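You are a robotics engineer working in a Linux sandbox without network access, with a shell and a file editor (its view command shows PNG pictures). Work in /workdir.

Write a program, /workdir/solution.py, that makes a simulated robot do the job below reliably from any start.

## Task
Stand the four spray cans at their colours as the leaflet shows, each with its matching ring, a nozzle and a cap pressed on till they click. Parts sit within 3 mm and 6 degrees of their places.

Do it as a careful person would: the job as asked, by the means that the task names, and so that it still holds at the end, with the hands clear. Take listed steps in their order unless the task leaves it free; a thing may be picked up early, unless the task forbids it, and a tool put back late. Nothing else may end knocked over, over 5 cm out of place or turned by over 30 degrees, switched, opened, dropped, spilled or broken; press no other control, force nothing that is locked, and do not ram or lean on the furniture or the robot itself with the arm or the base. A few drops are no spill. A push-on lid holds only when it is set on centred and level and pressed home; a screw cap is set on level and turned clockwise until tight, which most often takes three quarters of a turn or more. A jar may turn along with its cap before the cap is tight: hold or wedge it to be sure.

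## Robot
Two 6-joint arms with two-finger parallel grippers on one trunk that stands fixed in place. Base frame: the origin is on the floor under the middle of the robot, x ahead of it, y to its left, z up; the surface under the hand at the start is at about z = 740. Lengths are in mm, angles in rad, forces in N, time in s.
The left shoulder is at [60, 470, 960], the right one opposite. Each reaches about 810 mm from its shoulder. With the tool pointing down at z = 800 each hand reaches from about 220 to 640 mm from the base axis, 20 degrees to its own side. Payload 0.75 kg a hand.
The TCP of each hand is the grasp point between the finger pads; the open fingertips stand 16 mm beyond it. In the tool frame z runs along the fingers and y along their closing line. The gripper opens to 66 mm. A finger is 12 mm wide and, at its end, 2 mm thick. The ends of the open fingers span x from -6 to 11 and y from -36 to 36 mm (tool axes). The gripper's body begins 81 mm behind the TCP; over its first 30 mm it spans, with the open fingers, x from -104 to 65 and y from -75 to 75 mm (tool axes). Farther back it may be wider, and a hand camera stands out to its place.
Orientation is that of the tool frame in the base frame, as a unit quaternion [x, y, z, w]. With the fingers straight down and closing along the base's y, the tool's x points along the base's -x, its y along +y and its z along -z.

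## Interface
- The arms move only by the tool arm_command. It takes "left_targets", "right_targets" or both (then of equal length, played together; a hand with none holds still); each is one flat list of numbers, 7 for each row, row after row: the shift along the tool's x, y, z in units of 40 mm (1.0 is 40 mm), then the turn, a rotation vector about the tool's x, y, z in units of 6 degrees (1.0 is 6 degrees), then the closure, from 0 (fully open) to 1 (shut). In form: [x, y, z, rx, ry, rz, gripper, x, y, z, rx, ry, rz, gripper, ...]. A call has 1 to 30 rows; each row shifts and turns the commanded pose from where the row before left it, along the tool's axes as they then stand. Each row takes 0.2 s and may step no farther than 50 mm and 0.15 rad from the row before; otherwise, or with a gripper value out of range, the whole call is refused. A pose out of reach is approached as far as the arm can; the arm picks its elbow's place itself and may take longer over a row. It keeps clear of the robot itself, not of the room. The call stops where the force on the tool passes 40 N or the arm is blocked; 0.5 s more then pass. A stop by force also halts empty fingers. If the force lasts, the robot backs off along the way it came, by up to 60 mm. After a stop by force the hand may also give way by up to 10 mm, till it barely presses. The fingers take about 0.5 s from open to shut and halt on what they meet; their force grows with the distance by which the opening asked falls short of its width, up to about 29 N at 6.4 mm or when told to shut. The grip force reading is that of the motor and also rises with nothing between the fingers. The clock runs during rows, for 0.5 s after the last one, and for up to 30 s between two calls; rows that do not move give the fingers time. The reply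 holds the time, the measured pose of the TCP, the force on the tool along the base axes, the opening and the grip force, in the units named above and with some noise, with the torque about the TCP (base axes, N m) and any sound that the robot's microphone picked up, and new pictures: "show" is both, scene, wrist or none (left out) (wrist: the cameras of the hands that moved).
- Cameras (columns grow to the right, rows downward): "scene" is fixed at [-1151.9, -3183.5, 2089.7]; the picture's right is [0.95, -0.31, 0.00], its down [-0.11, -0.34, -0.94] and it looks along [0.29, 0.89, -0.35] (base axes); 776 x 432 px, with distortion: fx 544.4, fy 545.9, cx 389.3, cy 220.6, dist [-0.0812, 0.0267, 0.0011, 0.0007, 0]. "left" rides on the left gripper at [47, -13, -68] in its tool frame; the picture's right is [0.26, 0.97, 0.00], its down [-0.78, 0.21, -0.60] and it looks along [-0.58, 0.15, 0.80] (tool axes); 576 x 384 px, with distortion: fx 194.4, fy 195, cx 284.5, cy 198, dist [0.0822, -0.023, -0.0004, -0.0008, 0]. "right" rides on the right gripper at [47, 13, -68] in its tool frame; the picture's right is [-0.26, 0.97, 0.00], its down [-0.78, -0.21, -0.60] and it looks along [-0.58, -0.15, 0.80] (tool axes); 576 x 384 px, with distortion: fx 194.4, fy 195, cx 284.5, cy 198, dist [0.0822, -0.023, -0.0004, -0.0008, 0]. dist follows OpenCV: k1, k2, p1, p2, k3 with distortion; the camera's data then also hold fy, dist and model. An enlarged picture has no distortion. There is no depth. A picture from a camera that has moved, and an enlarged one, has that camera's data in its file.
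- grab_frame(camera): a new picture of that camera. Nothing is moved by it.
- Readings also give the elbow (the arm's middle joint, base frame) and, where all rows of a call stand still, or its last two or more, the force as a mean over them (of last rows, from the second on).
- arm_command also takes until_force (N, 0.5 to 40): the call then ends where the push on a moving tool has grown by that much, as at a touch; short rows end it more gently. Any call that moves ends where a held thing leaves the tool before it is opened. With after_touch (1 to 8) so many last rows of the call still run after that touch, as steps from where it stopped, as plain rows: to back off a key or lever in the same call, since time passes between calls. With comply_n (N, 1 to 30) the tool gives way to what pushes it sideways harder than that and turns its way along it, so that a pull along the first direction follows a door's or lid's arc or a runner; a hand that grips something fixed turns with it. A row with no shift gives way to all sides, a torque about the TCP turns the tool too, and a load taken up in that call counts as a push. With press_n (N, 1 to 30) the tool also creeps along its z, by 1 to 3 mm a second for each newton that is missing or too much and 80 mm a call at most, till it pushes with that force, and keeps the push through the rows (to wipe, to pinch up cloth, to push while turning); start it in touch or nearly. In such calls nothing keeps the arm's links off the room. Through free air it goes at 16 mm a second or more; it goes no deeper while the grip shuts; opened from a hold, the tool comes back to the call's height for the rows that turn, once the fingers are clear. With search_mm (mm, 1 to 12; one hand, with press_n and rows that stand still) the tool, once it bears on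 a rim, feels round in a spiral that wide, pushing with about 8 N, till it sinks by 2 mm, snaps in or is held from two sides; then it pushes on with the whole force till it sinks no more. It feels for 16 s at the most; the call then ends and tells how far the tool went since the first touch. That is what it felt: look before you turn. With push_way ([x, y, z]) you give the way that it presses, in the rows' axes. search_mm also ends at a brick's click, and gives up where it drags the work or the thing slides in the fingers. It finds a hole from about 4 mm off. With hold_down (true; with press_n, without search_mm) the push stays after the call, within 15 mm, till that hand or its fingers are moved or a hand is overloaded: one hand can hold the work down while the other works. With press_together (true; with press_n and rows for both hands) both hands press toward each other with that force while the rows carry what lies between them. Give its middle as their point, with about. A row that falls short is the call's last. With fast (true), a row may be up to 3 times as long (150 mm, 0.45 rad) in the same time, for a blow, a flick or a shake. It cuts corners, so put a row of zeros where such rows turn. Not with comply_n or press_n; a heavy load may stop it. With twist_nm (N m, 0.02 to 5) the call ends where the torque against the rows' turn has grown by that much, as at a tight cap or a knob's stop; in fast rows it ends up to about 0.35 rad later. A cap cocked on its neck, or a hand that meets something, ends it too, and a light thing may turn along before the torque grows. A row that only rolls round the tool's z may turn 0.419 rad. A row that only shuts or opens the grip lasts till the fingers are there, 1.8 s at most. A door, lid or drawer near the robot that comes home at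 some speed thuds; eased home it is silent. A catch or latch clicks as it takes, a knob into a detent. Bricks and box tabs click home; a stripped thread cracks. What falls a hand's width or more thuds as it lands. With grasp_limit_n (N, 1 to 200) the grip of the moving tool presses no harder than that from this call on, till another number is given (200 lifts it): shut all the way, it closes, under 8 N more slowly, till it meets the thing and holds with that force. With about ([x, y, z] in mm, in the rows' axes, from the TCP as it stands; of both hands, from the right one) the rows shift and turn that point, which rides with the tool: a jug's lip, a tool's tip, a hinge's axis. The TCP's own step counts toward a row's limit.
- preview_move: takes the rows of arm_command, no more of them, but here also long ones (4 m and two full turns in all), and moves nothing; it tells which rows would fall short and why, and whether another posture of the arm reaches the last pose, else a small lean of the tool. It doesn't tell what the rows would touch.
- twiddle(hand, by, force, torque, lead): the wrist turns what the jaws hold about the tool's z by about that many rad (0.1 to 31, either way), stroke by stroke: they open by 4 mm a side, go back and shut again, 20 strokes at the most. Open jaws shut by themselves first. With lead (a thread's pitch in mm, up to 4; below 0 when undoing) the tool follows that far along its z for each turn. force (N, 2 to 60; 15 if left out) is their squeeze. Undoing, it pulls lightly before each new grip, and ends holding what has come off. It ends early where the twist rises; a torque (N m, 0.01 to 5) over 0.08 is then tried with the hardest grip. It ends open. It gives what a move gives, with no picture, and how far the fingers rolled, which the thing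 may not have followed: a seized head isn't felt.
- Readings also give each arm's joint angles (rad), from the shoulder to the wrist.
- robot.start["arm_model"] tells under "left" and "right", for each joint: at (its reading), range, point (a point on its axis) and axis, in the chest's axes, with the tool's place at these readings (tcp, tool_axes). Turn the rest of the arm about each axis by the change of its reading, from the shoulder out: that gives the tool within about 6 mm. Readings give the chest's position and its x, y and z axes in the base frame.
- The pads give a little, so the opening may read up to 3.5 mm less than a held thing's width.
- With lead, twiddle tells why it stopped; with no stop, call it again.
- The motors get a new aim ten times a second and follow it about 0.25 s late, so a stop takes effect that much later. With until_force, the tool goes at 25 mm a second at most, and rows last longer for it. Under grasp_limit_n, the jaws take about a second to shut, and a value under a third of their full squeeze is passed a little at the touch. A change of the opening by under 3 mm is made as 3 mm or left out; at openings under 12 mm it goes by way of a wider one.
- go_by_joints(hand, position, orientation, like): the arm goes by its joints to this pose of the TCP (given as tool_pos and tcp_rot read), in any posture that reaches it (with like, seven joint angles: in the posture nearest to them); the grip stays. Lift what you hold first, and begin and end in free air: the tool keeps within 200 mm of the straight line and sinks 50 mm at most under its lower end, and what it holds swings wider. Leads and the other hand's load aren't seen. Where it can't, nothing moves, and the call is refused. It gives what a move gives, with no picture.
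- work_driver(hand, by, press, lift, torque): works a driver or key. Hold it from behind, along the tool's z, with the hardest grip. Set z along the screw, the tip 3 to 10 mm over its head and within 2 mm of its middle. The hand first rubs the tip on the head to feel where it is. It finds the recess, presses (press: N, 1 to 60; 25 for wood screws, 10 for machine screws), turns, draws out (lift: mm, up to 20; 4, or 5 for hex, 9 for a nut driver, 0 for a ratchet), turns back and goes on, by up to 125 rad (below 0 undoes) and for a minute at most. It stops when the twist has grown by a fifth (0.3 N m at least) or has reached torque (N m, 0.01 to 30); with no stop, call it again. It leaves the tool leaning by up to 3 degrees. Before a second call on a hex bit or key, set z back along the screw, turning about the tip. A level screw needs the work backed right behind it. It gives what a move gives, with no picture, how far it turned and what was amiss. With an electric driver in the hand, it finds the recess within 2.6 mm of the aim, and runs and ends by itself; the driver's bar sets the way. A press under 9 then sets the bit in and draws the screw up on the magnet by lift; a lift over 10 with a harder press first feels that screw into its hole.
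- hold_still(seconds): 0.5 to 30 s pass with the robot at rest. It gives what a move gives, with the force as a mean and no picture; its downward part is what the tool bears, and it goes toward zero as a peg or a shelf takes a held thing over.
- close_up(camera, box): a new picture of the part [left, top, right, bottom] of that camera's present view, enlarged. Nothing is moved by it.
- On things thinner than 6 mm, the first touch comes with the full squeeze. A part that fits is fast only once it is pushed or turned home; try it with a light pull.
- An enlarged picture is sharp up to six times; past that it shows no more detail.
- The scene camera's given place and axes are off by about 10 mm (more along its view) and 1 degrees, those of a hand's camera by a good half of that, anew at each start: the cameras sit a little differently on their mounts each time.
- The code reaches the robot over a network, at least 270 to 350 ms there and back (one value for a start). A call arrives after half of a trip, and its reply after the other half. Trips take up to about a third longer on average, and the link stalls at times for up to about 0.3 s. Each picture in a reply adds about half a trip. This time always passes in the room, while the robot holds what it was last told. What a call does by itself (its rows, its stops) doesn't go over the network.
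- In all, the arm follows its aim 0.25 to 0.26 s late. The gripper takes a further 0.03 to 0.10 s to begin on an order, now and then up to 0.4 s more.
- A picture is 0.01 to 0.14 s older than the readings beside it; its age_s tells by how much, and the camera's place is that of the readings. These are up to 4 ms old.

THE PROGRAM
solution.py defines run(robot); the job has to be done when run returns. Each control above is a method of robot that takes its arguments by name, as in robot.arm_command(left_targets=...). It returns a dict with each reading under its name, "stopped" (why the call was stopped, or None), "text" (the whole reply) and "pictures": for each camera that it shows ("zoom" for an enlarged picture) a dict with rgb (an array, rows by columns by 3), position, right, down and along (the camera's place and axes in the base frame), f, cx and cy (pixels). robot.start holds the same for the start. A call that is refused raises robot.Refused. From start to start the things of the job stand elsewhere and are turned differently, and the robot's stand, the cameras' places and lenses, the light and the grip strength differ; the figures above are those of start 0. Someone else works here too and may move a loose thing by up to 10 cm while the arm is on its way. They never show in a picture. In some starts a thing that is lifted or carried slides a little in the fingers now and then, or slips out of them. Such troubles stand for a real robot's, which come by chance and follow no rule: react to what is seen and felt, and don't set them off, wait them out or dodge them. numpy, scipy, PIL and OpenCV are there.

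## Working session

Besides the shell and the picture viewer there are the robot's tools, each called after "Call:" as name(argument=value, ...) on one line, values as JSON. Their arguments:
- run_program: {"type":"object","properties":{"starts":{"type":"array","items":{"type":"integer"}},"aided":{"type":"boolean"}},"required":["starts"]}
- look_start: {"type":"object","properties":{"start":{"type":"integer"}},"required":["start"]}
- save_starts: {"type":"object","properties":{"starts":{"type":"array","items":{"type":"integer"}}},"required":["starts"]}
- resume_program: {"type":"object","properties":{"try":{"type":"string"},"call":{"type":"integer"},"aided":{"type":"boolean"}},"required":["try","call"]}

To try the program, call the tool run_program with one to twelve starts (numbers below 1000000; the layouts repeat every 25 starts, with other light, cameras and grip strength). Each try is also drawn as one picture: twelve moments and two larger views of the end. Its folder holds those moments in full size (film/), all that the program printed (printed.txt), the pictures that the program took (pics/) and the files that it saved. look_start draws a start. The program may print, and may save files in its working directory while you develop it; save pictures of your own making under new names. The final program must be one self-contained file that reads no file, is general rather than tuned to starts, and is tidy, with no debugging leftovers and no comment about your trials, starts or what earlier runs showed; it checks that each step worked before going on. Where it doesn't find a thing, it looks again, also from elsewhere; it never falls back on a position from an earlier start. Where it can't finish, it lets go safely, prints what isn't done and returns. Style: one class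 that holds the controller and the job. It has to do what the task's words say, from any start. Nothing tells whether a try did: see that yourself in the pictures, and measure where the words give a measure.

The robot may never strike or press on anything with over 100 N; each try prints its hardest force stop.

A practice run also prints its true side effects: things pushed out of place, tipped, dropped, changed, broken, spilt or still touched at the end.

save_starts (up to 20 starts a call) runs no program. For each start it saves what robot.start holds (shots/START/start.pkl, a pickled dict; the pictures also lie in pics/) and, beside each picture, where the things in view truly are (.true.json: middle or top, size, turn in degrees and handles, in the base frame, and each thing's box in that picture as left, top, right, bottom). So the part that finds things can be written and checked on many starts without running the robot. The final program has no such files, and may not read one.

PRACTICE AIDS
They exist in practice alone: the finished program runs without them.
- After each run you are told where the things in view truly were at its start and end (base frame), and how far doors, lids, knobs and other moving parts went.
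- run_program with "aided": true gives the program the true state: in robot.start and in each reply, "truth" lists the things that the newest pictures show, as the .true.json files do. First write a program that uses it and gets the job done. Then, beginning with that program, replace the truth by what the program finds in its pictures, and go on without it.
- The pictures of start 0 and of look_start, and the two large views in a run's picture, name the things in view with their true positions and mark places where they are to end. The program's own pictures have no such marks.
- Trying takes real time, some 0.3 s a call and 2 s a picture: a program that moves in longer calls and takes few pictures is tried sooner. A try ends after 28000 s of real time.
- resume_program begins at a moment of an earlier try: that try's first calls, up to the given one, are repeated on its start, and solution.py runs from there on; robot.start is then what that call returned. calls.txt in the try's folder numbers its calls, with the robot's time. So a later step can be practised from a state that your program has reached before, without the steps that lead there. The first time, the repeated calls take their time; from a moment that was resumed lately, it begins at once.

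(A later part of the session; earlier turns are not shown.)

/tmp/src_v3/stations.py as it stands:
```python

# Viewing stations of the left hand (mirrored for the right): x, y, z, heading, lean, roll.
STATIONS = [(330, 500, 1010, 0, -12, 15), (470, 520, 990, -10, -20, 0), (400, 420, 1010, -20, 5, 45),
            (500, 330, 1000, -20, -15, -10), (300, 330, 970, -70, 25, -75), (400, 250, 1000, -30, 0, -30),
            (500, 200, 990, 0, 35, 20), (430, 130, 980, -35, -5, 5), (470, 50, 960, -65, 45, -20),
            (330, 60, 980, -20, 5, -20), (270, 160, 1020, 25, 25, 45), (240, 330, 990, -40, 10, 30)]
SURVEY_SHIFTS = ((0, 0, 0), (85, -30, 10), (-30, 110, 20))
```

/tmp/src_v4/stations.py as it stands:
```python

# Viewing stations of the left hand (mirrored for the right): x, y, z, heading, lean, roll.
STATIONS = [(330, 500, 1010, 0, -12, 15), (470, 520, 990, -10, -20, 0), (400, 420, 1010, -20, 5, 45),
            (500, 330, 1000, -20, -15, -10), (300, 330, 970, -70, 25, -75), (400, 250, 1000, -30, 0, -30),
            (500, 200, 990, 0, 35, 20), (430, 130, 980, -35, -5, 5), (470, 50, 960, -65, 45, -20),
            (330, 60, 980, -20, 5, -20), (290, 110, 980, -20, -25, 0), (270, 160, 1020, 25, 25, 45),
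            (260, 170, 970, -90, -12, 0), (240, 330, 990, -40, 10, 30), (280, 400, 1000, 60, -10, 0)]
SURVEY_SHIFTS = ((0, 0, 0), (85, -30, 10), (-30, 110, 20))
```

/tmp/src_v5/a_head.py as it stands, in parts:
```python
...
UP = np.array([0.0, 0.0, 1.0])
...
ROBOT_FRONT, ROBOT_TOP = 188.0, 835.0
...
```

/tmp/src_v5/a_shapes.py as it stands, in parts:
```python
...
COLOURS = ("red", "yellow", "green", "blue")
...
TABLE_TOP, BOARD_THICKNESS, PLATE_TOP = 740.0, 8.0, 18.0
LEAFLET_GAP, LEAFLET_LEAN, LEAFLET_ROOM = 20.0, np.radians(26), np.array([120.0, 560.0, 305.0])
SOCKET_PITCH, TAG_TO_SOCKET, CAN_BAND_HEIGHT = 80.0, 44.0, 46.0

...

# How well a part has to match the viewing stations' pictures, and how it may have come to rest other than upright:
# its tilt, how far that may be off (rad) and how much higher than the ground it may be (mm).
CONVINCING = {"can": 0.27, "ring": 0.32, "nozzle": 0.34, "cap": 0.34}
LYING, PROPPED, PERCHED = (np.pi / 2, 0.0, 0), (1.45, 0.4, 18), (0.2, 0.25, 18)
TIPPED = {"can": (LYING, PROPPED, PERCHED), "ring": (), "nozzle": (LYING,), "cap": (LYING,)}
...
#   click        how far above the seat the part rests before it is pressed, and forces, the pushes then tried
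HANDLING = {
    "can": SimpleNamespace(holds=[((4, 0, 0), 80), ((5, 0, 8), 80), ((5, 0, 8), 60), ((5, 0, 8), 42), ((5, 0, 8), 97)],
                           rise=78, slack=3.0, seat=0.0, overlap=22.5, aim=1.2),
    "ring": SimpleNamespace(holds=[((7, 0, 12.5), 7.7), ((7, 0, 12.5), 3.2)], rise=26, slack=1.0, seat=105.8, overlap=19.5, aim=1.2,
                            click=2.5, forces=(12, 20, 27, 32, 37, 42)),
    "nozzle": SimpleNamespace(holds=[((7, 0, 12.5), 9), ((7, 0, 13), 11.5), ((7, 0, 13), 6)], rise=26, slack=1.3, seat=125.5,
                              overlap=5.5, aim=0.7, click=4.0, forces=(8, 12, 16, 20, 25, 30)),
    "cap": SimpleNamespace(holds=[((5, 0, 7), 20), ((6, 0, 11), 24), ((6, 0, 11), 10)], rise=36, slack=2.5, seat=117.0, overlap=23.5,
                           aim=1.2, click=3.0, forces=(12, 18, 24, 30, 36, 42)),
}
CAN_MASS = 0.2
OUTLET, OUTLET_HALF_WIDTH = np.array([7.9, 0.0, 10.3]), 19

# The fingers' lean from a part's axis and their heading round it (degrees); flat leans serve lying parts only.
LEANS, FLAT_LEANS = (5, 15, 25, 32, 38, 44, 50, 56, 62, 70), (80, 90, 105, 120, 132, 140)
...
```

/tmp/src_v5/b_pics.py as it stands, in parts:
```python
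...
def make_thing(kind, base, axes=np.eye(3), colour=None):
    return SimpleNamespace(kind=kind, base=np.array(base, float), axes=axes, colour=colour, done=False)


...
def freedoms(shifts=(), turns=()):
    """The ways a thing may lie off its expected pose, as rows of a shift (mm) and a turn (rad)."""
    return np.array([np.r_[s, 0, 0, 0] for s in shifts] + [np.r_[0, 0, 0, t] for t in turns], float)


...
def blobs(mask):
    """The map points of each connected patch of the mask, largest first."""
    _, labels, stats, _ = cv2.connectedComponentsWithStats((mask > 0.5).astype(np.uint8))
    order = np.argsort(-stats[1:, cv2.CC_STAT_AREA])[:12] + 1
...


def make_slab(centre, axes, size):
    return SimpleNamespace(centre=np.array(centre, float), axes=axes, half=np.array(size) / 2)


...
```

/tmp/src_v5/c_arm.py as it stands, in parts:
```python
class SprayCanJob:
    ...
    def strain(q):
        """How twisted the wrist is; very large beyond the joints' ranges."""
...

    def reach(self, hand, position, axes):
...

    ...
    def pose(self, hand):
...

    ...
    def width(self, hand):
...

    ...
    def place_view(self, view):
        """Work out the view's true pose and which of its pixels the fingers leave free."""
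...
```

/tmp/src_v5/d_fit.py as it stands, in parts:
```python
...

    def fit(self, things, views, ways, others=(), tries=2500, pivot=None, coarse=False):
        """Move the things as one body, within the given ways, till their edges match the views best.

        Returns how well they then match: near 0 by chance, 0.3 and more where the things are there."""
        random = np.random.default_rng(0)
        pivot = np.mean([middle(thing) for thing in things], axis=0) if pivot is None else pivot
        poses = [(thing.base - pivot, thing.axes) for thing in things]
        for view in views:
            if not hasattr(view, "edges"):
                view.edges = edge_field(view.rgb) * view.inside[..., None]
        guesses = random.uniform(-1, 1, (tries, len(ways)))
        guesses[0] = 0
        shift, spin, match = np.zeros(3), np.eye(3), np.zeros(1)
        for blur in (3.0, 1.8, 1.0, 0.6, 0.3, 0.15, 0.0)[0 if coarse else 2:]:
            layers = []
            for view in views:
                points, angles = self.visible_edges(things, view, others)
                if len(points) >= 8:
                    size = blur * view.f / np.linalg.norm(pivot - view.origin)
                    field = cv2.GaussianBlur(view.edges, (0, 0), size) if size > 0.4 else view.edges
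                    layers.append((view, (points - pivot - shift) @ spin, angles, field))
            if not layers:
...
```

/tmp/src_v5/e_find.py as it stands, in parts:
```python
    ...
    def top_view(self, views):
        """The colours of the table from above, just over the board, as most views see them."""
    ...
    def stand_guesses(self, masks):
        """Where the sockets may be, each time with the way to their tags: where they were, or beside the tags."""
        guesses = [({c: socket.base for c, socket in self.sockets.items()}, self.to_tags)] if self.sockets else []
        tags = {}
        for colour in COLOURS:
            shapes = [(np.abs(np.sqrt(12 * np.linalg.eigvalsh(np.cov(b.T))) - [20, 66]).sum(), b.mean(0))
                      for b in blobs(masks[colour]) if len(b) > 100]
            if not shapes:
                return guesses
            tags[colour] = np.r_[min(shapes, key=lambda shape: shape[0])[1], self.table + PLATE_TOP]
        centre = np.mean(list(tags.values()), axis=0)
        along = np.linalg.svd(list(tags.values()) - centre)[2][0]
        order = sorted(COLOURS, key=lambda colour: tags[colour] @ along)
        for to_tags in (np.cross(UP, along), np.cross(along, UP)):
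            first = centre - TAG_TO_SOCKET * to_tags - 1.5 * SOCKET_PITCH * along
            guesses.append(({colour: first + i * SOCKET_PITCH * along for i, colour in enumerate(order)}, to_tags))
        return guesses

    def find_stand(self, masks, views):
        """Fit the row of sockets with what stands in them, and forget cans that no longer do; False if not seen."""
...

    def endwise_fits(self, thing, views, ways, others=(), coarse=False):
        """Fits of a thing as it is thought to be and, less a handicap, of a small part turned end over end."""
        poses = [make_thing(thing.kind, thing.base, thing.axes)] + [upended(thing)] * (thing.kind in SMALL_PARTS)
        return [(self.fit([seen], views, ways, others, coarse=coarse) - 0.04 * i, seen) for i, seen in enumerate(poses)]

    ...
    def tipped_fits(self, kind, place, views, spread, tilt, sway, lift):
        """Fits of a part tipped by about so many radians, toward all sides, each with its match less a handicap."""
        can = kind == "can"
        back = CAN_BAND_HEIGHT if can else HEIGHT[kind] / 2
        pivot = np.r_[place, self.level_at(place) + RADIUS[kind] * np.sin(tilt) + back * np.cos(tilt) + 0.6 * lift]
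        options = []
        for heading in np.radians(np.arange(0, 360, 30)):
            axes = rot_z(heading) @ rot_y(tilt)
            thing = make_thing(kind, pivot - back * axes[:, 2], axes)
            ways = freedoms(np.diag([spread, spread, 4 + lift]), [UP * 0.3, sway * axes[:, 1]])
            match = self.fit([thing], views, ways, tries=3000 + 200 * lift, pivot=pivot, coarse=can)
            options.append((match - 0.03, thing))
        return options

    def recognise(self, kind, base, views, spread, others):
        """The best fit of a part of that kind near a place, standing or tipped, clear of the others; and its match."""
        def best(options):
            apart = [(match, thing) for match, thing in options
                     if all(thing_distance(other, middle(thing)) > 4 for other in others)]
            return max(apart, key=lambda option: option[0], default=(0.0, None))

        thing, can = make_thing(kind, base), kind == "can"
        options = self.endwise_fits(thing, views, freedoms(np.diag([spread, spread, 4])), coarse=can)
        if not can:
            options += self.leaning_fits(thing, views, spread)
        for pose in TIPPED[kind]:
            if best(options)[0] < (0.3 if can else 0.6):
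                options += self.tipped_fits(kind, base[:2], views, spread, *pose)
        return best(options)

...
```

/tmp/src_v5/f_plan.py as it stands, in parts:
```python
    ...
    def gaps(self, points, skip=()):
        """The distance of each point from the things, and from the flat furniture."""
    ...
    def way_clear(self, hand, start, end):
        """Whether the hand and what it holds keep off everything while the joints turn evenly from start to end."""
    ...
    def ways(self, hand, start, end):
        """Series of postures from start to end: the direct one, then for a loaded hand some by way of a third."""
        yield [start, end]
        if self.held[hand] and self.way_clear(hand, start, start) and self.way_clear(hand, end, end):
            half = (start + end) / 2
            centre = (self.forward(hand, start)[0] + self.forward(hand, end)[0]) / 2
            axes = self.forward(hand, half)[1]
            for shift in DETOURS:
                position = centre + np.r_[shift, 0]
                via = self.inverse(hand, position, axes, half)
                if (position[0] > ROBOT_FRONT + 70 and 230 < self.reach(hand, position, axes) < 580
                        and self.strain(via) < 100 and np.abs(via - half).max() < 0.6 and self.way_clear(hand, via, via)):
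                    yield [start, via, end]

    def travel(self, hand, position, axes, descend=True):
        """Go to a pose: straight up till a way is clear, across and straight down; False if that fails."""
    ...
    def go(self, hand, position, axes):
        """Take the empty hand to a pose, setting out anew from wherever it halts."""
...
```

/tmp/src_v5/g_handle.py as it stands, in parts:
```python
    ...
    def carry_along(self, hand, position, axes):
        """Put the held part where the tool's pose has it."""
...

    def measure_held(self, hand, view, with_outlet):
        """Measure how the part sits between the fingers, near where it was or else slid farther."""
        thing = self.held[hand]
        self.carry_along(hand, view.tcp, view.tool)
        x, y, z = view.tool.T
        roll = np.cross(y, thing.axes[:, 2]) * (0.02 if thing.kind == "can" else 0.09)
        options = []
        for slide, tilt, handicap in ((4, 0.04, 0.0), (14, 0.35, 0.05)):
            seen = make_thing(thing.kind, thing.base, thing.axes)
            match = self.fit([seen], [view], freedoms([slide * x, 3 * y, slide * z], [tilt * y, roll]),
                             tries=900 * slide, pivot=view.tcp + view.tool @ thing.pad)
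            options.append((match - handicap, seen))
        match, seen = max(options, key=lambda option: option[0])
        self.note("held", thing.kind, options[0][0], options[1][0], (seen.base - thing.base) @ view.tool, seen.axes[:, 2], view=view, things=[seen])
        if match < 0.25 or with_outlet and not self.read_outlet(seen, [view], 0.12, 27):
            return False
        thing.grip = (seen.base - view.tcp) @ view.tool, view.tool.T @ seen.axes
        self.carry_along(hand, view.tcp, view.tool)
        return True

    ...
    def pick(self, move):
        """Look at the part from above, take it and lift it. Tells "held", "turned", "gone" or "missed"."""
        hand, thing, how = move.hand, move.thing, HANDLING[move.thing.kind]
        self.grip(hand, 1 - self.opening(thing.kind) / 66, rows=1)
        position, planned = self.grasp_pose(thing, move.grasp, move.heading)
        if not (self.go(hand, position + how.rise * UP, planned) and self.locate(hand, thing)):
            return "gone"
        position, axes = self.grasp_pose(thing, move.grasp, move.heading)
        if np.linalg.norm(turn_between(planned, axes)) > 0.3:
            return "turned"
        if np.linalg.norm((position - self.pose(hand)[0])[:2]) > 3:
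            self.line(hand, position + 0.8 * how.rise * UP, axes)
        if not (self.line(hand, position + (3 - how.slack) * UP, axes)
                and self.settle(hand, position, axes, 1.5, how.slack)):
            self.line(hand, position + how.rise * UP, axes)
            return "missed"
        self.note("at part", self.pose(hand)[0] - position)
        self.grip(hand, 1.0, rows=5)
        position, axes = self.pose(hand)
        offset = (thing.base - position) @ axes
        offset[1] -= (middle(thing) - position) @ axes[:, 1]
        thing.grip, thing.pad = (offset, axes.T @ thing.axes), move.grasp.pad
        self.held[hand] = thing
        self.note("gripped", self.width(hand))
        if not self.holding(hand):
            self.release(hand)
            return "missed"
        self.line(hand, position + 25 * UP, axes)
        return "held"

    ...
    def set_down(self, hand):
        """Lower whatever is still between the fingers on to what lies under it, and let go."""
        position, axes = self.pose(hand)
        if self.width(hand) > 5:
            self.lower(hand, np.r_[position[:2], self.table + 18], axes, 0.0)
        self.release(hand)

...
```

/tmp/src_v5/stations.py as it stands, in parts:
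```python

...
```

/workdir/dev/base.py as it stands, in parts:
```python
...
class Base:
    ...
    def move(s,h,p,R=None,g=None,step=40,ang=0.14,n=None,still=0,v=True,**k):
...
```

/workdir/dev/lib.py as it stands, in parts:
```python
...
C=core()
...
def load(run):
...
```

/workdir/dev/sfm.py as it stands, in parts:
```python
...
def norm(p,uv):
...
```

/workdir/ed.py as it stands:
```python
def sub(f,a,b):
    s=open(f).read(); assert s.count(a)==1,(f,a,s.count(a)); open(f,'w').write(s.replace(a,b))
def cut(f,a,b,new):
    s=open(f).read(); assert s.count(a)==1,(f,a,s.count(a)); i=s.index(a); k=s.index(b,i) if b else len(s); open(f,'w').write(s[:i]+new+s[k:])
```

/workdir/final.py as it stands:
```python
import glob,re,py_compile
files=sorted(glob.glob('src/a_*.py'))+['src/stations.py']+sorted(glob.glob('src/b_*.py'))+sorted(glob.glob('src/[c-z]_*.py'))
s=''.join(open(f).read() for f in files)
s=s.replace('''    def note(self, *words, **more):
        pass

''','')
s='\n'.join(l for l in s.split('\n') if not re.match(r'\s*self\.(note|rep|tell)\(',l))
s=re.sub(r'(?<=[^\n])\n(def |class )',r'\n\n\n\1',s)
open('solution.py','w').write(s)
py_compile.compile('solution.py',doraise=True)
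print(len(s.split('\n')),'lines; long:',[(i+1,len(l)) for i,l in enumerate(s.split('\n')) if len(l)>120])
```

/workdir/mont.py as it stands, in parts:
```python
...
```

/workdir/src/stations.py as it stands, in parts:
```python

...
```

```bash
cd /workdir; python3 - <<'E'
from ed import *
sub('src/d_fit.py','tries=2500, pivot=None, coarse=False):','tries=2500, pivot=None, grain=1.0):')
sub('src/d_fit.py','for blur in (3.0, 1.8, 1.0, 0.6, 0.3, 0.15, 0.0)[0 if coarse else 2:]:','for blur in BLURS[BLURS.index(grain):]:')
sub('src/d_fit.py','''        Returns how well they then match: near 0 by chance, 0.3 and more where the things are there."""''','''        The search begins on pictures blurred by the grain (mm). Returns how well the edges then match: near 0 by
        chance, 0.3 and more where the things are there."""''')
sub('src/e_find.py','others=(), coarse=False):','others=(), grain=1.0):')
sub('src/e_find.py','others, coarse=coarse)','others, grain=grain)')
sub('src/e_find.py','pivot=pivot, coarse=can)','pivot=pivot, grain=GRAIN[kind])')
sub('src/e_find.py','4])), coarse=can)','4])), grain=GRAIN[kind])')
sub('src/a_shapes.py','''LYING, PROPPED,''','''BLURS, GRAIN = (3.0, 1.8, 1.0, 0.6, 0.3, 0.15, 0.0), {"can": 3.0, "ring": 1.0, "nozzle": 1.0, "cap": 1.0}
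LYING, PROPPED,''')
E
cd dev; cat > t53.py <<'E'
from lib import *
from types import SimpleNamespace as NS
import re,time
run='026_start2'
j,V,d=load(run)
for n in (67,69,71,73,75,77,79,81,176,178,180,182,184,186,188,190,285,292,65):
        v=V[n]; kind='nozzle'
        c=[t for t in v.things if t.kind==kind and hasattr(t,'grip')]
        t=min(c,key=lambda t:np.linalg.norm(t.base-v.tcp)); thing=NS(**t.__dict__)
        j.held[v.hand]=thing; j.carry_along(v.hand,v.tcp,v.tool)
        x,y,z=v.tool.T
        roll=np.cross(y,thing.axes[:,2])*(0.02 if kind=='can' else 0.09)
        out=[]
        for slide,across,tilt,r,g in ((4,3,0.04,1,0.3),(12,1,0.02,.3,0.3),(12,1,0.02,.3,0.6),(14,3,0.35,1,0.3),(14,3,0.35,1,0.6)):
            seen=C.make_thing(kind,thing.base,thing.axes)
            mt=j.fit([seen],[v],C.freedoms([slide*x,across*y,slide*z],[tilt*y,roll*r]),tries=int(900*slide),pivot=v.tcp+v.tool@thing.pad,grain=g)
            out.append((mt,(seen.base-v.tcp)@v.tool))
        print(n,kind,' | '.join('%.2f %s'%(m_,s.round(1)) for m_,s in out),flush=True)
E
python3 t53.py
```

```text
Traceback (most recent call last):
  File "<stdin>", line 10, in <module>
  File "/workdir/ed.py", line 2, in sub
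    s=open(f).read(); assert s.count(a)==1,(f,a,s.count(a)); open(f,'w').write(s.replace(a,b))
                             ^^^^^^^^^^^^^
AssertionError: ('src/a_shapes.py', 'LYING, PROPPED,', 2)
Traceback (most recent call last):
  File "/workdir/dev/t53.py", line 16, in <module>
    mt=j.fit([seen],[v],C.freedoms([slide*x,across*y,slide*z],[tilt*y,roll*r]),tries=int(900*slide),pivot=v.tcp+v.tool@thing.pad,grain=g)
  File "/tmp/core_mod_8497.py", line 617, in fit
    for blur in BLURS[BLURS.index(grain):]:
                ^^^^^
NameError: name 'BLURS' is not defined
```

```bash
cd /workdir; python3 - <<'E'
from ed import *
sub('src/a_shapes.py','''# How well a part has to match''','''# Shapes are fitted on pictures that are blurred less and less (mm); the search for a part begins at its grain.
BLURS, GRAIN = (3.0, 1.8, 1.0, 0.6, 0.3, 0.15, 0.0), {"can": 3.0, "ring": 1.0, "nozzle": 1.0, "cap": 1.0}

# How well a part has to match''')
E
cd dev; python3 t53.py
```

```text
67 nozzle 0.79 [10.9 -1.9 19.8] | 0.76 [10.8 -1.9 20. ] | 0.43 [ 7.3 -2.1 13. ] | 0.76 [10.9 -2.  19.9] | 0.37 [ 1.5 -3.4 25.3]
69 nozzle 0.47 [ 8.7 -2.  10.3] | 0.44 [ 8.9 -2.   9.7] | 0.44 [ 9.1 -2.   9.2] | 0.70 [10.7 -2.  20.1] | 0.47 [ 9.1 -2.   9.3]
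71 nozzle 0.48 [ 8.9 -2.   9.9] | 0.49 [ 8.7 -2.1 10.1] | 0.42 [10.1 -1.8  7.2] | 0.39 [10.5 -1.6  6.6] | 0.44 [-1.9 -3.4 24.5]
73 nozzle 0.45 [ 8.8 -2.  10.2] | 0.50 [ 8.3 -2.1 11.1] | 0.49 [ 8.5 -2.1 10.9] | 0.63 [10.6 -2.1 20.4] | 0.49 [ 8.7 -2.1 10.5]
75 nozzle 0.42 [10.1 -1.8  7.4] | 0.42 [ 9.9 -1.8  7.7] | 0.39 [ 2.1 -2.7 17.2] | 0.40 [ 2.4 -2.7 17.6] | 0.37 [-3.5 -3.5 26.3]
77 nozzle 0.35 [ 8.5 -2.2 11.6] | 0.43 [ 7.5 -2.3 13.4] | 0.42 [ 7.  -2.4 14.2] | 0.47 [ 9.8 -2.5 21.5] | 0.43 [ 7.1 -2.3 14. ]
79 nozzle 0.44 [ 8.1 -2.2 11.7] | 0.46 [ 8.9 -2.   9.9] | 0.40 [-2.1 -3.4 24.8] | 0.43 [ 9.1 -2.   9.6] | 0.41 [-0.8 -3.3 24.9]
81 nozzle 0.43 [ 7.6 -2.3 13.1] | 0.40 [ 7.  -2.5 14.8] | 0.41 [ 7.2 -2.5 14.6] | 0.33 [ 5.8 -2.9 19.1] | 0.35 [ 7.4 -2.4 15. ]
176 nozzle 0.58 [11.8  1.4 21.4] | 0.57 [11.8  1.4 21.5] | 0.56 [11.7  1.5 21.5] | 0.55 [11.9  1.5 21.4] | 0.34 [ 3.1  3.2 30.2]
178 nozzle 0.43 [ 7.3  2.2 17.4] | 0.43 [ 7.4  2.2 17.3] | 0.42 [ 7.3  2.2 17.2] | 0.39 [ 7.4  2.2 17.1] | 0.40 [ 5.4  2.4 20.5]
180 nozzle 0.32 [ 8.1  2.  15.5] | 0.32 [ 8.1  2.1 15.5] | 0.30 [ 8.   2.1 15.7] | 0.33 [ 6.4  2.4 18.4] | 0.35 [ 6.9  2.2 17.6]
182 nozzle 0.34 [ 5.7  2.4 19.3] | 0.35 [ 5.2  2.6 22. ] | 0.35 [ 5.1  2.6 22.2] | 0.41 [-7.2  2.4 22.7] | 0.47 [-6.5  2.4 21.8]
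184 nozzle 0.26 [-10.6   2.6  18.9] | 0.40 [ 4.6  2.7 23.2] | 0.38 [ 3.4  2.9 23.8] | 0.31 [-0.2  4.1 29.3] | 0.40 [ 4.1  3.4 21.9]
186 nozzle 0.31 [ 1.6  4.3 18.9] | 0.25 [ 3.7  3.1 16.6] | 0.27 [ 2.   2.9 18.5] | 0.28 [ 7.7  3.  27.1] | 0.31 [ 6.1  3.3 29.6]
188 nozzle 0.37 [ 0.9  2.3 17. ] | 0.28 [ 2.1  3.3 15.1] | 0.28 [ 1.9  3.4 15.4] | 0.36 [ 1.4  2.3 16.5] | 0.29 [ 2.   2.6 15.1]
190 nozzle 0.39 [ 4.1  1.9 13. ] | 0.39 [ 4.7  1.9 12.3] | 0.40 [ 4.6  1.9 12.3] | 0.37 [-12.1   3.6  33.4] | 0.40 [-12.8   3.8  34.3]
285 nozzle 0.71 [12.3  1.6 21.2] | 0.69 [12.3  1.6 21.2] | 0.71 [12.4  1.6 21.1] | 0.63 [12.5  1.5 20.9] | 0.69 [12.3  1.6 21.1]
292 nozzle 0.77 [ 9.5 -1.9 22.1] | 0.76 [ 9.5 -1.9 22. ] | 0.78 [ 9.5 -1.9 22.2] | 0.75 [ 9.5 -1.9 21.8] | 0.76 [ 9.4 -1.9 22.3]
65 nozzle 0.80 [10.6 -2.  20.1] | 0.41 [12.3 -1.2 17.4] | 0.42 [12.3 -1.2 17.4] | 0.52 [ 1.1 -3.6 27.6] | 0.79 [10.5 -2.  20.3]
```

```bash
cd /workdir; python3 - <<'E'
from ed import *
f='src/g_handle.py'
sub(f,'''        for slide, tilt, handicap in ((4, 0.04, 0.0), (14, 0.35, 0.05)):
            seen = make_thing(thing.kind, thing.base, thing.axes)
            match = self.fit([seen], [view], freedoms([slide * x, 3 * y, slide * z], [tilt * y, roll]),
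                             tries=900 * slide, pivot=view.tcp + view.tool @ thing.pad)
            options.append((match - handicap, seen))
''','''        for slide, tilt, handicap in ((2, 0.03, 0.0), (4, 0.04, 0.0), (14, 0.35, 0.05)):
            ways = freedoms([slide * x, 3 * y, slide * z], [tilt * y, roll])
            for grain in (0.3, 1.0):
                seen = make_thing(thing.kind, thing.base, thing.axes)
                match = self.fit([seen], [view], ways, (), 900 * slide, view.tcp + view.tool @ thing.pad, grain)
                options.append((match - handicap, seen))
''')
sub(f,'options[0][0], options[1][0], (seen','max(o[0] for o in options[:4]), max(o[0] for o in options[4:]), (seen')
sub(f,'''        if match < 0.25 or with_outlet''','''        if match < CONVINCING[thing.kind] or with_outlet''')
E
grep -h -E "\] held" runs/02[0-6]*/log.txt | awk '{m=($5>$6)?$5:$6; k=$4; b=int(m*20)/20; c[k" "b]++} END{for(x in c)print x,c[x]}' | sort
```

```text
can 0.45 10
can 0.5 21
can 0.55 55
can 0.6 50
can 0.65 36
can 0.7 31
can 0.75 5
cap 0.55 3
cap 0.6 11
cap 0.65 13
cap 0.7 19
cap 0.75 27
cap 0.8 15
cap 0.85 11
cap 0.9 9
cap 1 1
nozzle 0.25 1
nozzle 0.3 2
nozzle 0.35 4
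nozzle 0.4 3
nozzle 0.45 5
nozzle 0.5 6
nozzle 0.55 9
nozzle 0.6 20
nozzle 0.65 24
nozzle 0.7 20
nozzle 0.75 15
nozzle 0.8 12
nozzle 0.85 4
nozzle 0.9 2
ring 0.25 2
ring 0.35 1
ring 0.55 2
ring 0.6 11
ring 0.65 14
ring 0.7 22
ring 0.75 28
ring 0.8 15
ring 0.85 6
ring 0.95 1
```

```bash
cd /workdir; python3 - <<'E'
from ed import *
f='src/g_handle.py'
sub(f,'match < CONVINCING[thing.kind] or with_outlet','match < CONVINCING[thing.kind] + 0.08 or with_outlet')
sub(f,'''        thing.grip, thing.pad = (offset, axes.T @ thing.axes), move.grasp.pad
''','''        thing.grip, thing.pad, thing.taken = (offset, axes.T @ thing.axes), move.grasp.pad, (position, axes)
''')
sub(f,'''        """Lower whatever is still between the fingers on to what lies under it, and let go."""
        position, axes = self.pose(hand)
''','''        """Go back to where the part was taken, lower whatever is still between the fingers, and let go."""
        if self.width(hand) > 5:
            position, axes = self.held[hand].taken
            self.travel(hand, position + 25 * UP, axes)
        position, axes = self.pose(hand)
''')
E
sed -n '/def set_down/,/def stack/p' src/g_handle.py; cat dev/t25.py; grep -n -E "stand|missing" runs/025_start20/log.txt | head; cd dev; python3 t25.py 025_start20 0 30
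```

```text
    def set_down(self, hand):
        """Go back to where the part was taken, lower whatever is still between the fingers, and let go."""
        if self.width(hand) > 5:
            position, axes = self.held[hand].taken
            self.travel(hand, position + 25 * UP, axes)
        position, axes = self.pose(hand)
        if self.width(hand) > 5:
            self.lower(hand, np.r_[position[:2], self.table + 18], axes, 0.0)
        self.release(hand)

    def stack(self, colour):
from lib import *
run=sys.argv[1]; a,b=int(sys.argv[2]),int(sys.argv[3])
j,V,d=load(run)
V=[v for v in V if a<=v.call<=b and v.f<250]
print(len(V))
for v in V: j.place_view(v)
points = np.dstack([C.MAP, np.full(C.MAP.shape[:2], C.TABLE_TOP + 14)])
import core_mod
keep={}
t0=C.tints
def t1(rgb,wood): keep['rgb']=rgb.copy(); return t0(rgb,wood)
C.tints=t1
m=j.top_view(V)
print(j.wood)
im=keep['rgb'].astype(np.uint8)[::-1,::-1,::-1]
w=(m['white'][::-1,::-1]*255).astype(np.uint8)
dk=(m['dark'][::-1,::-1]*255).astype(np.uint8)
out=np.vstack([im,np.dstack([w]*3),np.dstack([dk]*3)])
cv2.imwrite('/tmp/top.png',cv2.resize(out,None,fx=1.6,fy=1.6,interpolation=cv2.INTER_AREA))
1:[64 t81] stand [0.02, 0.06] 
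17:[64 t81] missing [('ring', 'red', 1), ('ring', 'yellow', 1), ('ring', 'green', 1), ('ring', 'blue', 1), ('can', 'red', 1), ('can', 'yellow', 1), ('can', 'green', 1), ('can', 'blue', 1), ('nozzle', None, 4), ('cap', None, 4)] 
18:[128 t170] stand [0.6, 0.02] 
41:[128 t170] missing [] 
14
[184.  151.  105.5]
```

```bash
cd /workdir/dev; python3 t25.py 025_start20 0 64; cat > t54.py <<'E'
from lib import *
j,V,d=load('025_start20')
views=V[:30]
for v in views: j.place_view(v)
print({h:np.r_[np.degrees(e[:6]),e[6:9],np.degrees(e[9:])] for h,e in j.errors.items()})
masks=j.top_view(views)
for c in C.COLOURS:
    print(c,[(len(b),np.sqrt(12*np.linalg.eigvalsh(np.cov(b.T))).round(),b.mean(0).round()) for b in C.blobs(masks[c]) if len(b)>100])
print(j.stand_guesses(masks))
print([ (t['name'],t['centre']) for t in views[6].truth if 'stand' in t['name'] or 'socket' in t['name']])
E
python3 t54.py
```

```text
30
[202.5 168.  118. ]
{'left': array([ 0.04, -0.04, -0.45, -0.3 ,  0.5 , -3.65,  4.7 , -2.27,  2.66, -0.41,  0.43, -0.31]), 'right': array([-1.36, -0.16, -0.32,  3.31,  1.47, -0.66,  0.93,  3.08,  6.25, -0.23,  0.05, -0.15])}
red [(459, array([52., 55.]), array([387., -46.])), (436, array([40., 43.]), array([335., 244.])), (412, array([24., 68.]), array([461., 114.])), (358, array([24., 66.]), array([ 201., -629.])), (115, array([24., 34.]), array([687., -12.]))]
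yellow [(634, array([49., 52.]), array([443., 469.])), (416, array([53., 55.]), array([369., 148.])), (373, array([23., 65.]), array([460.,  34.]))]
green [(559, array([40., 58.]), array([544., 239.])), (431, array([25., 68.]), array([460., -46.])), (400, array([53., 55.]), array([ 379., -165.]))]
blue [(759, array([53., 58.]), array([333., 473.])), (445, array([25., 70.]), array([ 460., -125.])), (375, array([53., 53.]), array([387.,  36.]))]
[({'red': array([ 388.75, -319.11,  758.  ]), 'blue': array([ 420.11, -245.52,  758.  ]), 'green': array([ 451.48, -171.92,  758.  ]), 'yellow': array([482.85, -98.33, 758.  ])}, array([-0.92,  0.39,  0.  ])), ({'red': array([ 307.79, -284.61,  758.  ]), 'blue': array([ 339.16, -211.01,  758.  ]), 'green': array([ 370.53, -137.42,  758.  ]), 'yellow': array([401.9 , -63.83, 758.  ])}, array([ 0.92, -0.39,  0.  ]))]
[('can stand', [493.0, -6.0, 764.0])]
```

View /tmp/top.png

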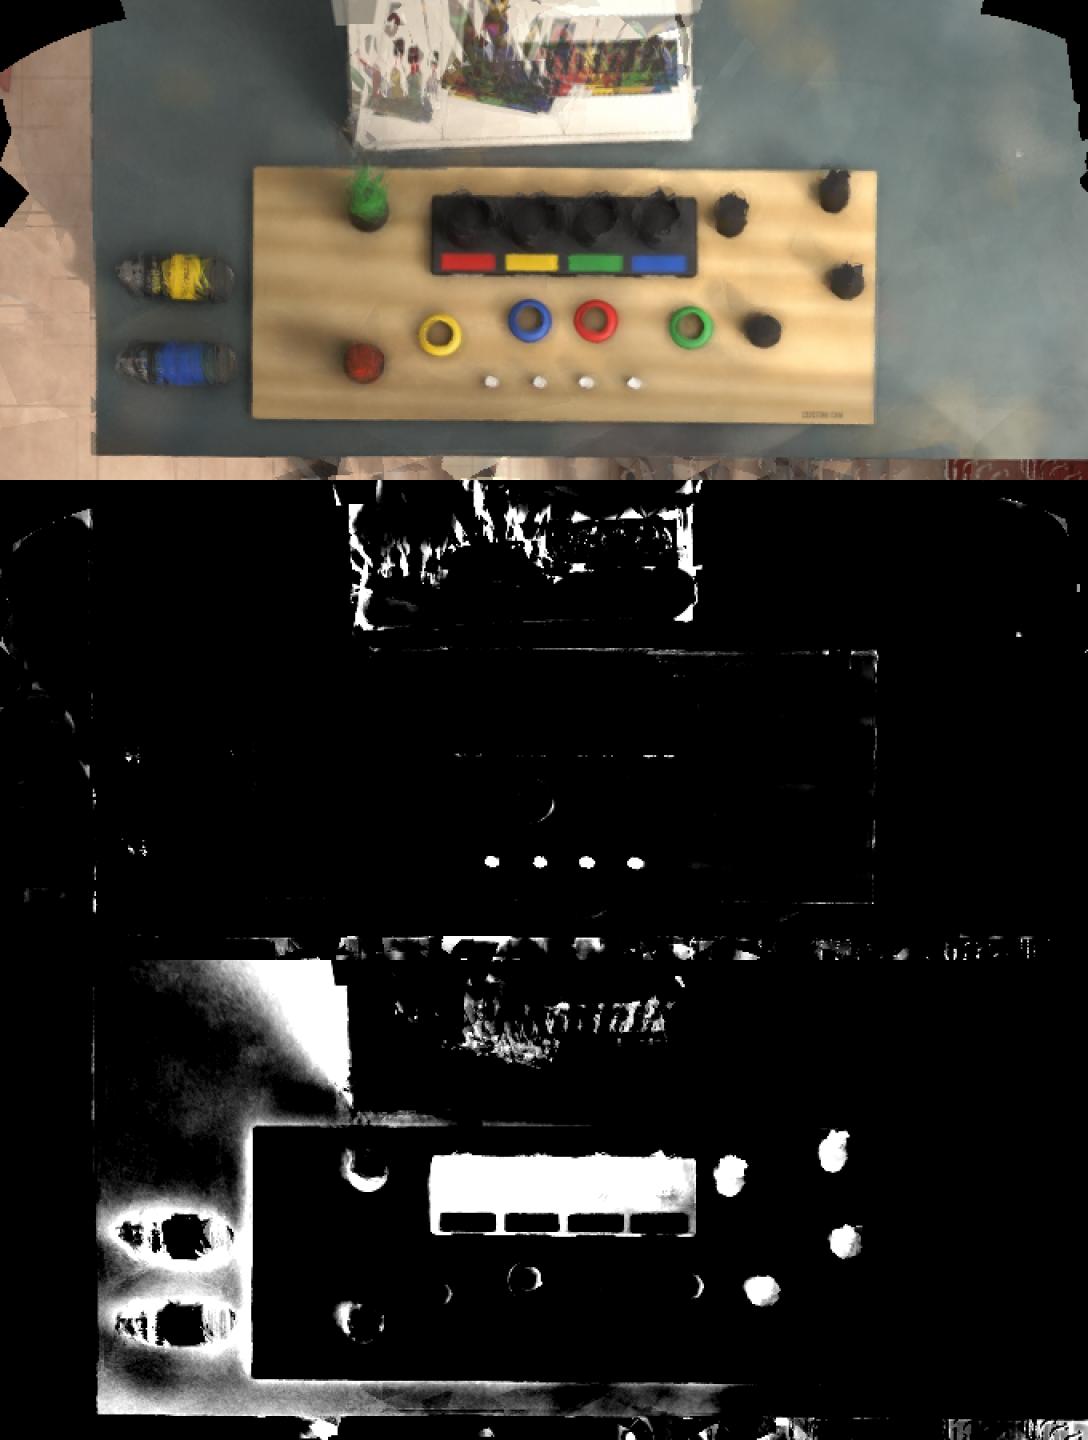

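```bash
cd /workdir; python3 - <<'E'
from ed import *
f='src/e_find.py'
cut(f,'''        tags = {}
        for colour in COLOURS:''','''        centre = np.mean(list(tags''','''        patches = [[(np.abs(extents(b) - TAG_SIZE).sum(), b.mean(0)) for b in blobs(masks[colour]) if len(b) > 100]
                   for colour in COLOURS]
        if not all(patches):
            return guesses

        def misfit(row):
            shapes, places = zip(*row)
            return sum(shapes) + np.abs(extents(np.array(places)) - [0, np.sqrt(15) * SOCKET_PITCH]).sum() / 2

        tags = {colour: np.r_[place, self.table + PLATE_TOP]
                for colour, (_, place) in zip(COLOURS, min(product(*patches), key=misfit))}
''')
sub('src/b_pics.py','''def make_slab(''','''def extents(points):
    """The width and length of the rectangle that is spread as the points are."""
    return np.sqrt(12 * np.abs(np.linalg.eigvalsh(np.cov(points.T, bias=True))))


def make_slab(''')
sub('src/a_shapes.py','SOCKET_PITCH, TAG_TO_SOCKET, CAN_BAND_HEIGHT = 80.0, 44.0, 46.0','SOCKET_PITCH, TAG_TO_SOCKET, TAG_SIZE, CAN_BAND_HEIGHT = 80.0, 44.0, (22, 66), 46.0')
sub('src/a_head.py','from types import','from itertools import product\nfrom types import')
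E
cd dev; cat > t54.py <<'E'
from lib import *
for run in sorted(glob.glob('/workdir/runs/02[3-6]_*')):
    j,V,d=load(run.split('/')[-1])
    views=V[:30]
    for v in views: j.place_view(v)
    masks=j.top_view(views)
    j.note=lambda *a: print(run[-12:],a,end=' ')
    j.find_stand(masks,views); print(np.mean([s.base for s in j.sockets.values()],0), j.to_tags)
E
python3 t54.py
```

```text
/023_start15 ('stand', [0.59, 0.06]) [446.42  -1.96 756.16] [-1.  0.  0.]
/023_start21 ('stand', [0.06, 0.59]) [450.6  -45.23 755.87] [-1.   -0.01  0.  ]
s/023_start4 ('stand', [0.03, 0.54]) [449.88  98.31 753.15] [-1.    0.01 -0.  ]
s/023_start6 ('stand', [0.04, 0.47]) [449.    44.53 754.47] [-1.  0. -0.]
/024_start15 ('stand', [0.05, 0.59]) [446.68  -1.83 756.07] [-1.  0. -0.]
/024_start21 ('stand', [0.06, 0.59]) [450.21 -45.23 755.49] [-1.   -0.01  0.  ]
s/024_start4 ('stand', [0.03, 0.53]) [449.64  98.24 752.91] [-1.    0.01 -0.  ]
/025_start16 ('stand', [0.5, 0.01]) [499.34  -2.12 754.79] [-1.   -0.01  0.  ]
/025_start18 ('stand', [0.02, 0.55]) [496.75 -50.35 754.16] [-1.  0. -0.]
/025_start19 ('stand', [0.04, 0.61]) [495.35  47.71 758.17] [-1.  0. -0.]
s/025_start2 ('stand', [0.06, 0.51]) [506.22  46.46 759.65] [ 1.    0.08 -0.  ]
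/025_start20 ('stand', [0.01, 0.6]) [503.04  -6.51 758.22] [-1.    0.01 -0.  ]
s/025_start7 ('stand', [0.01, 0.55]) [603.07  49.64 755.61] [-1.   -0.01  0.  ]
s/026_start2 ('stand', [0.06, 0.51]) [506.83  46.38 759.41] [ 1.    0.08 -0.  ]
/026_start22 ('stand', [0.49, 0.01]) [504.39  61.15 756.38] [-1.   -0.01  0.  ]
/026_start23 ('stand', [0.6, 0.03]) [499.59 -44.04 754.49] [-1.   -0.01  0.  ]
/026_start24 ('stand', [0.52, 0.04]) [501.65 105.07 758.22] [-1.   -0.01  0.  ]
```

```bash
cd /workdir; python3 final.py; awk 'length>120{print FILENAME":"NR": "$0}' solution.py
```

```text
1432 lines; long: [(82, 132), (84, 125), (86, 133), (391, 122), (1009, 122), (1328, 121)]
solution.py:82:     "ring": SimpleNamespace(holds=[((7, 0, 12.5), 7.7), ((7, 0, 12.5), 3.2)], rise=26, slack=1.0, seat=105.8, overlap=19.5, aim=1.2,
solution.py:84:     "nozzle": SimpleNamespace(holds=[((7, 0, 12.5), 9), ((7, 0, 13), 11.5), ((7, 0, 13), 6)], rise=26, slack=1.3, seat=125.5,
solution.py:86:     "cap": SimpleNamespace(holds=[((5, 0, 7), 20), ((6, 0, 11), 24), ((6, 0, 11), 10)], rise=36, slack=2.5, seat=117.0, overlap=23.5,
solution.py:391:         """Command a series of motor poses, one row or more for each; False if it stops, falls short or loses its load."""
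solution.py:1009:                         and self.strain(via) < 100 and np.abs(via - half).max() < 0.6 and self.way_clear(hand, via, via)):
solution.py:1328:                 if self.slabs and min(map(np.min, self.gaps(position + self.hand_shapes[hand, "can"][0] @ axes.T))) < 25:
```

```bash
cd /workdir; python3 - <<'E'
from ed import *
cut('src/a_shapes.py','HANDLING = {','CAN_MASS','''HANDLING = {
    "can": SimpleNamespace(holds=[((4, 0, 0), 80), ((5, 0, 8), 80), ((5, 0, 8), 60), ((5, 0, 8), 42), ((5, 0, 8), 97)],
                           rise=78, slack=3.0, seat=0.0, overlap=22.5, aim=1.2),
    "ring": SimpleNamespace(holds=[((7, 0, 12.5), 7.7), ((7, 0, 12.5), 3.2)],
                            rise=26, slack=1.0, seat=105.8, overlap=19.5, aim=1.2,
                            click=2.5, forces=(12, 20, 27, 32, 37, 42)),
    "nozzle": SimpleNamespace(holds=[((7, 0, 12.5), 9), ((7, 0, 13), 11.5), ((7, 0, 13), 6)],
                              rise=26, slack=1.3, seat=125.5, overlap=5.5, aim=0.7,
                              click=4.0, forces=(8, 12, 16, 20, 25, 30)),
    "cap": SimpleNamespace(holds=[((5, 0, 7), 20), ((6, 0, 11), 24), ((6, 0, 11), 10)],
                           rise=36, slack=2.5, seat=117.0, overlap=23.5, aim=1.2,
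                           click=3.0, forces=(12, 18, 24, 30, 36, 42)),
}
''')
sub('src/c_arm.py','"""Command a series of motor poses, one row or more for each; False if it stops, falls short or loses its load."""','"""Command motor poses, a row or more for each; False if the hand stops, falls short or loses its load."""')
sub('src/f_plan.py','''                if (position[0] > ROBOT_FRONT + 70 and 230 < self.reach(hand, position, axes) < 580
                        and self.strain(via) < 100 and np.abs(via - half).max() < 0.6 and self.way_clear(hand, via, via)):
''','''                reachable = 230 < self.reach(hand, position, axes) < 580 and self.strain(via) < 100
                if (reachable and position[0] > ROBOT_FRONT + 70 and np.abs(via - half).max() < 0.6
                        and self.way_clear(hand, via, via)):
''')
sub('src/h_job.py','''                if self.slabs and min(map(np.min, self.gaps(position + self.hand_shapes[hand, "can"][0] @ axes.T))) < 25:
''','''                points = position + self.hand_shapes[hand, "can"][0] @ axes.T
                if self.slabs and min(gap.min() for gap in self.gaps(points)) < 25:
''')
E
python3 final.py; ./mk.sh dev/e4.py
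```

```text
1437 lines; long: []
```

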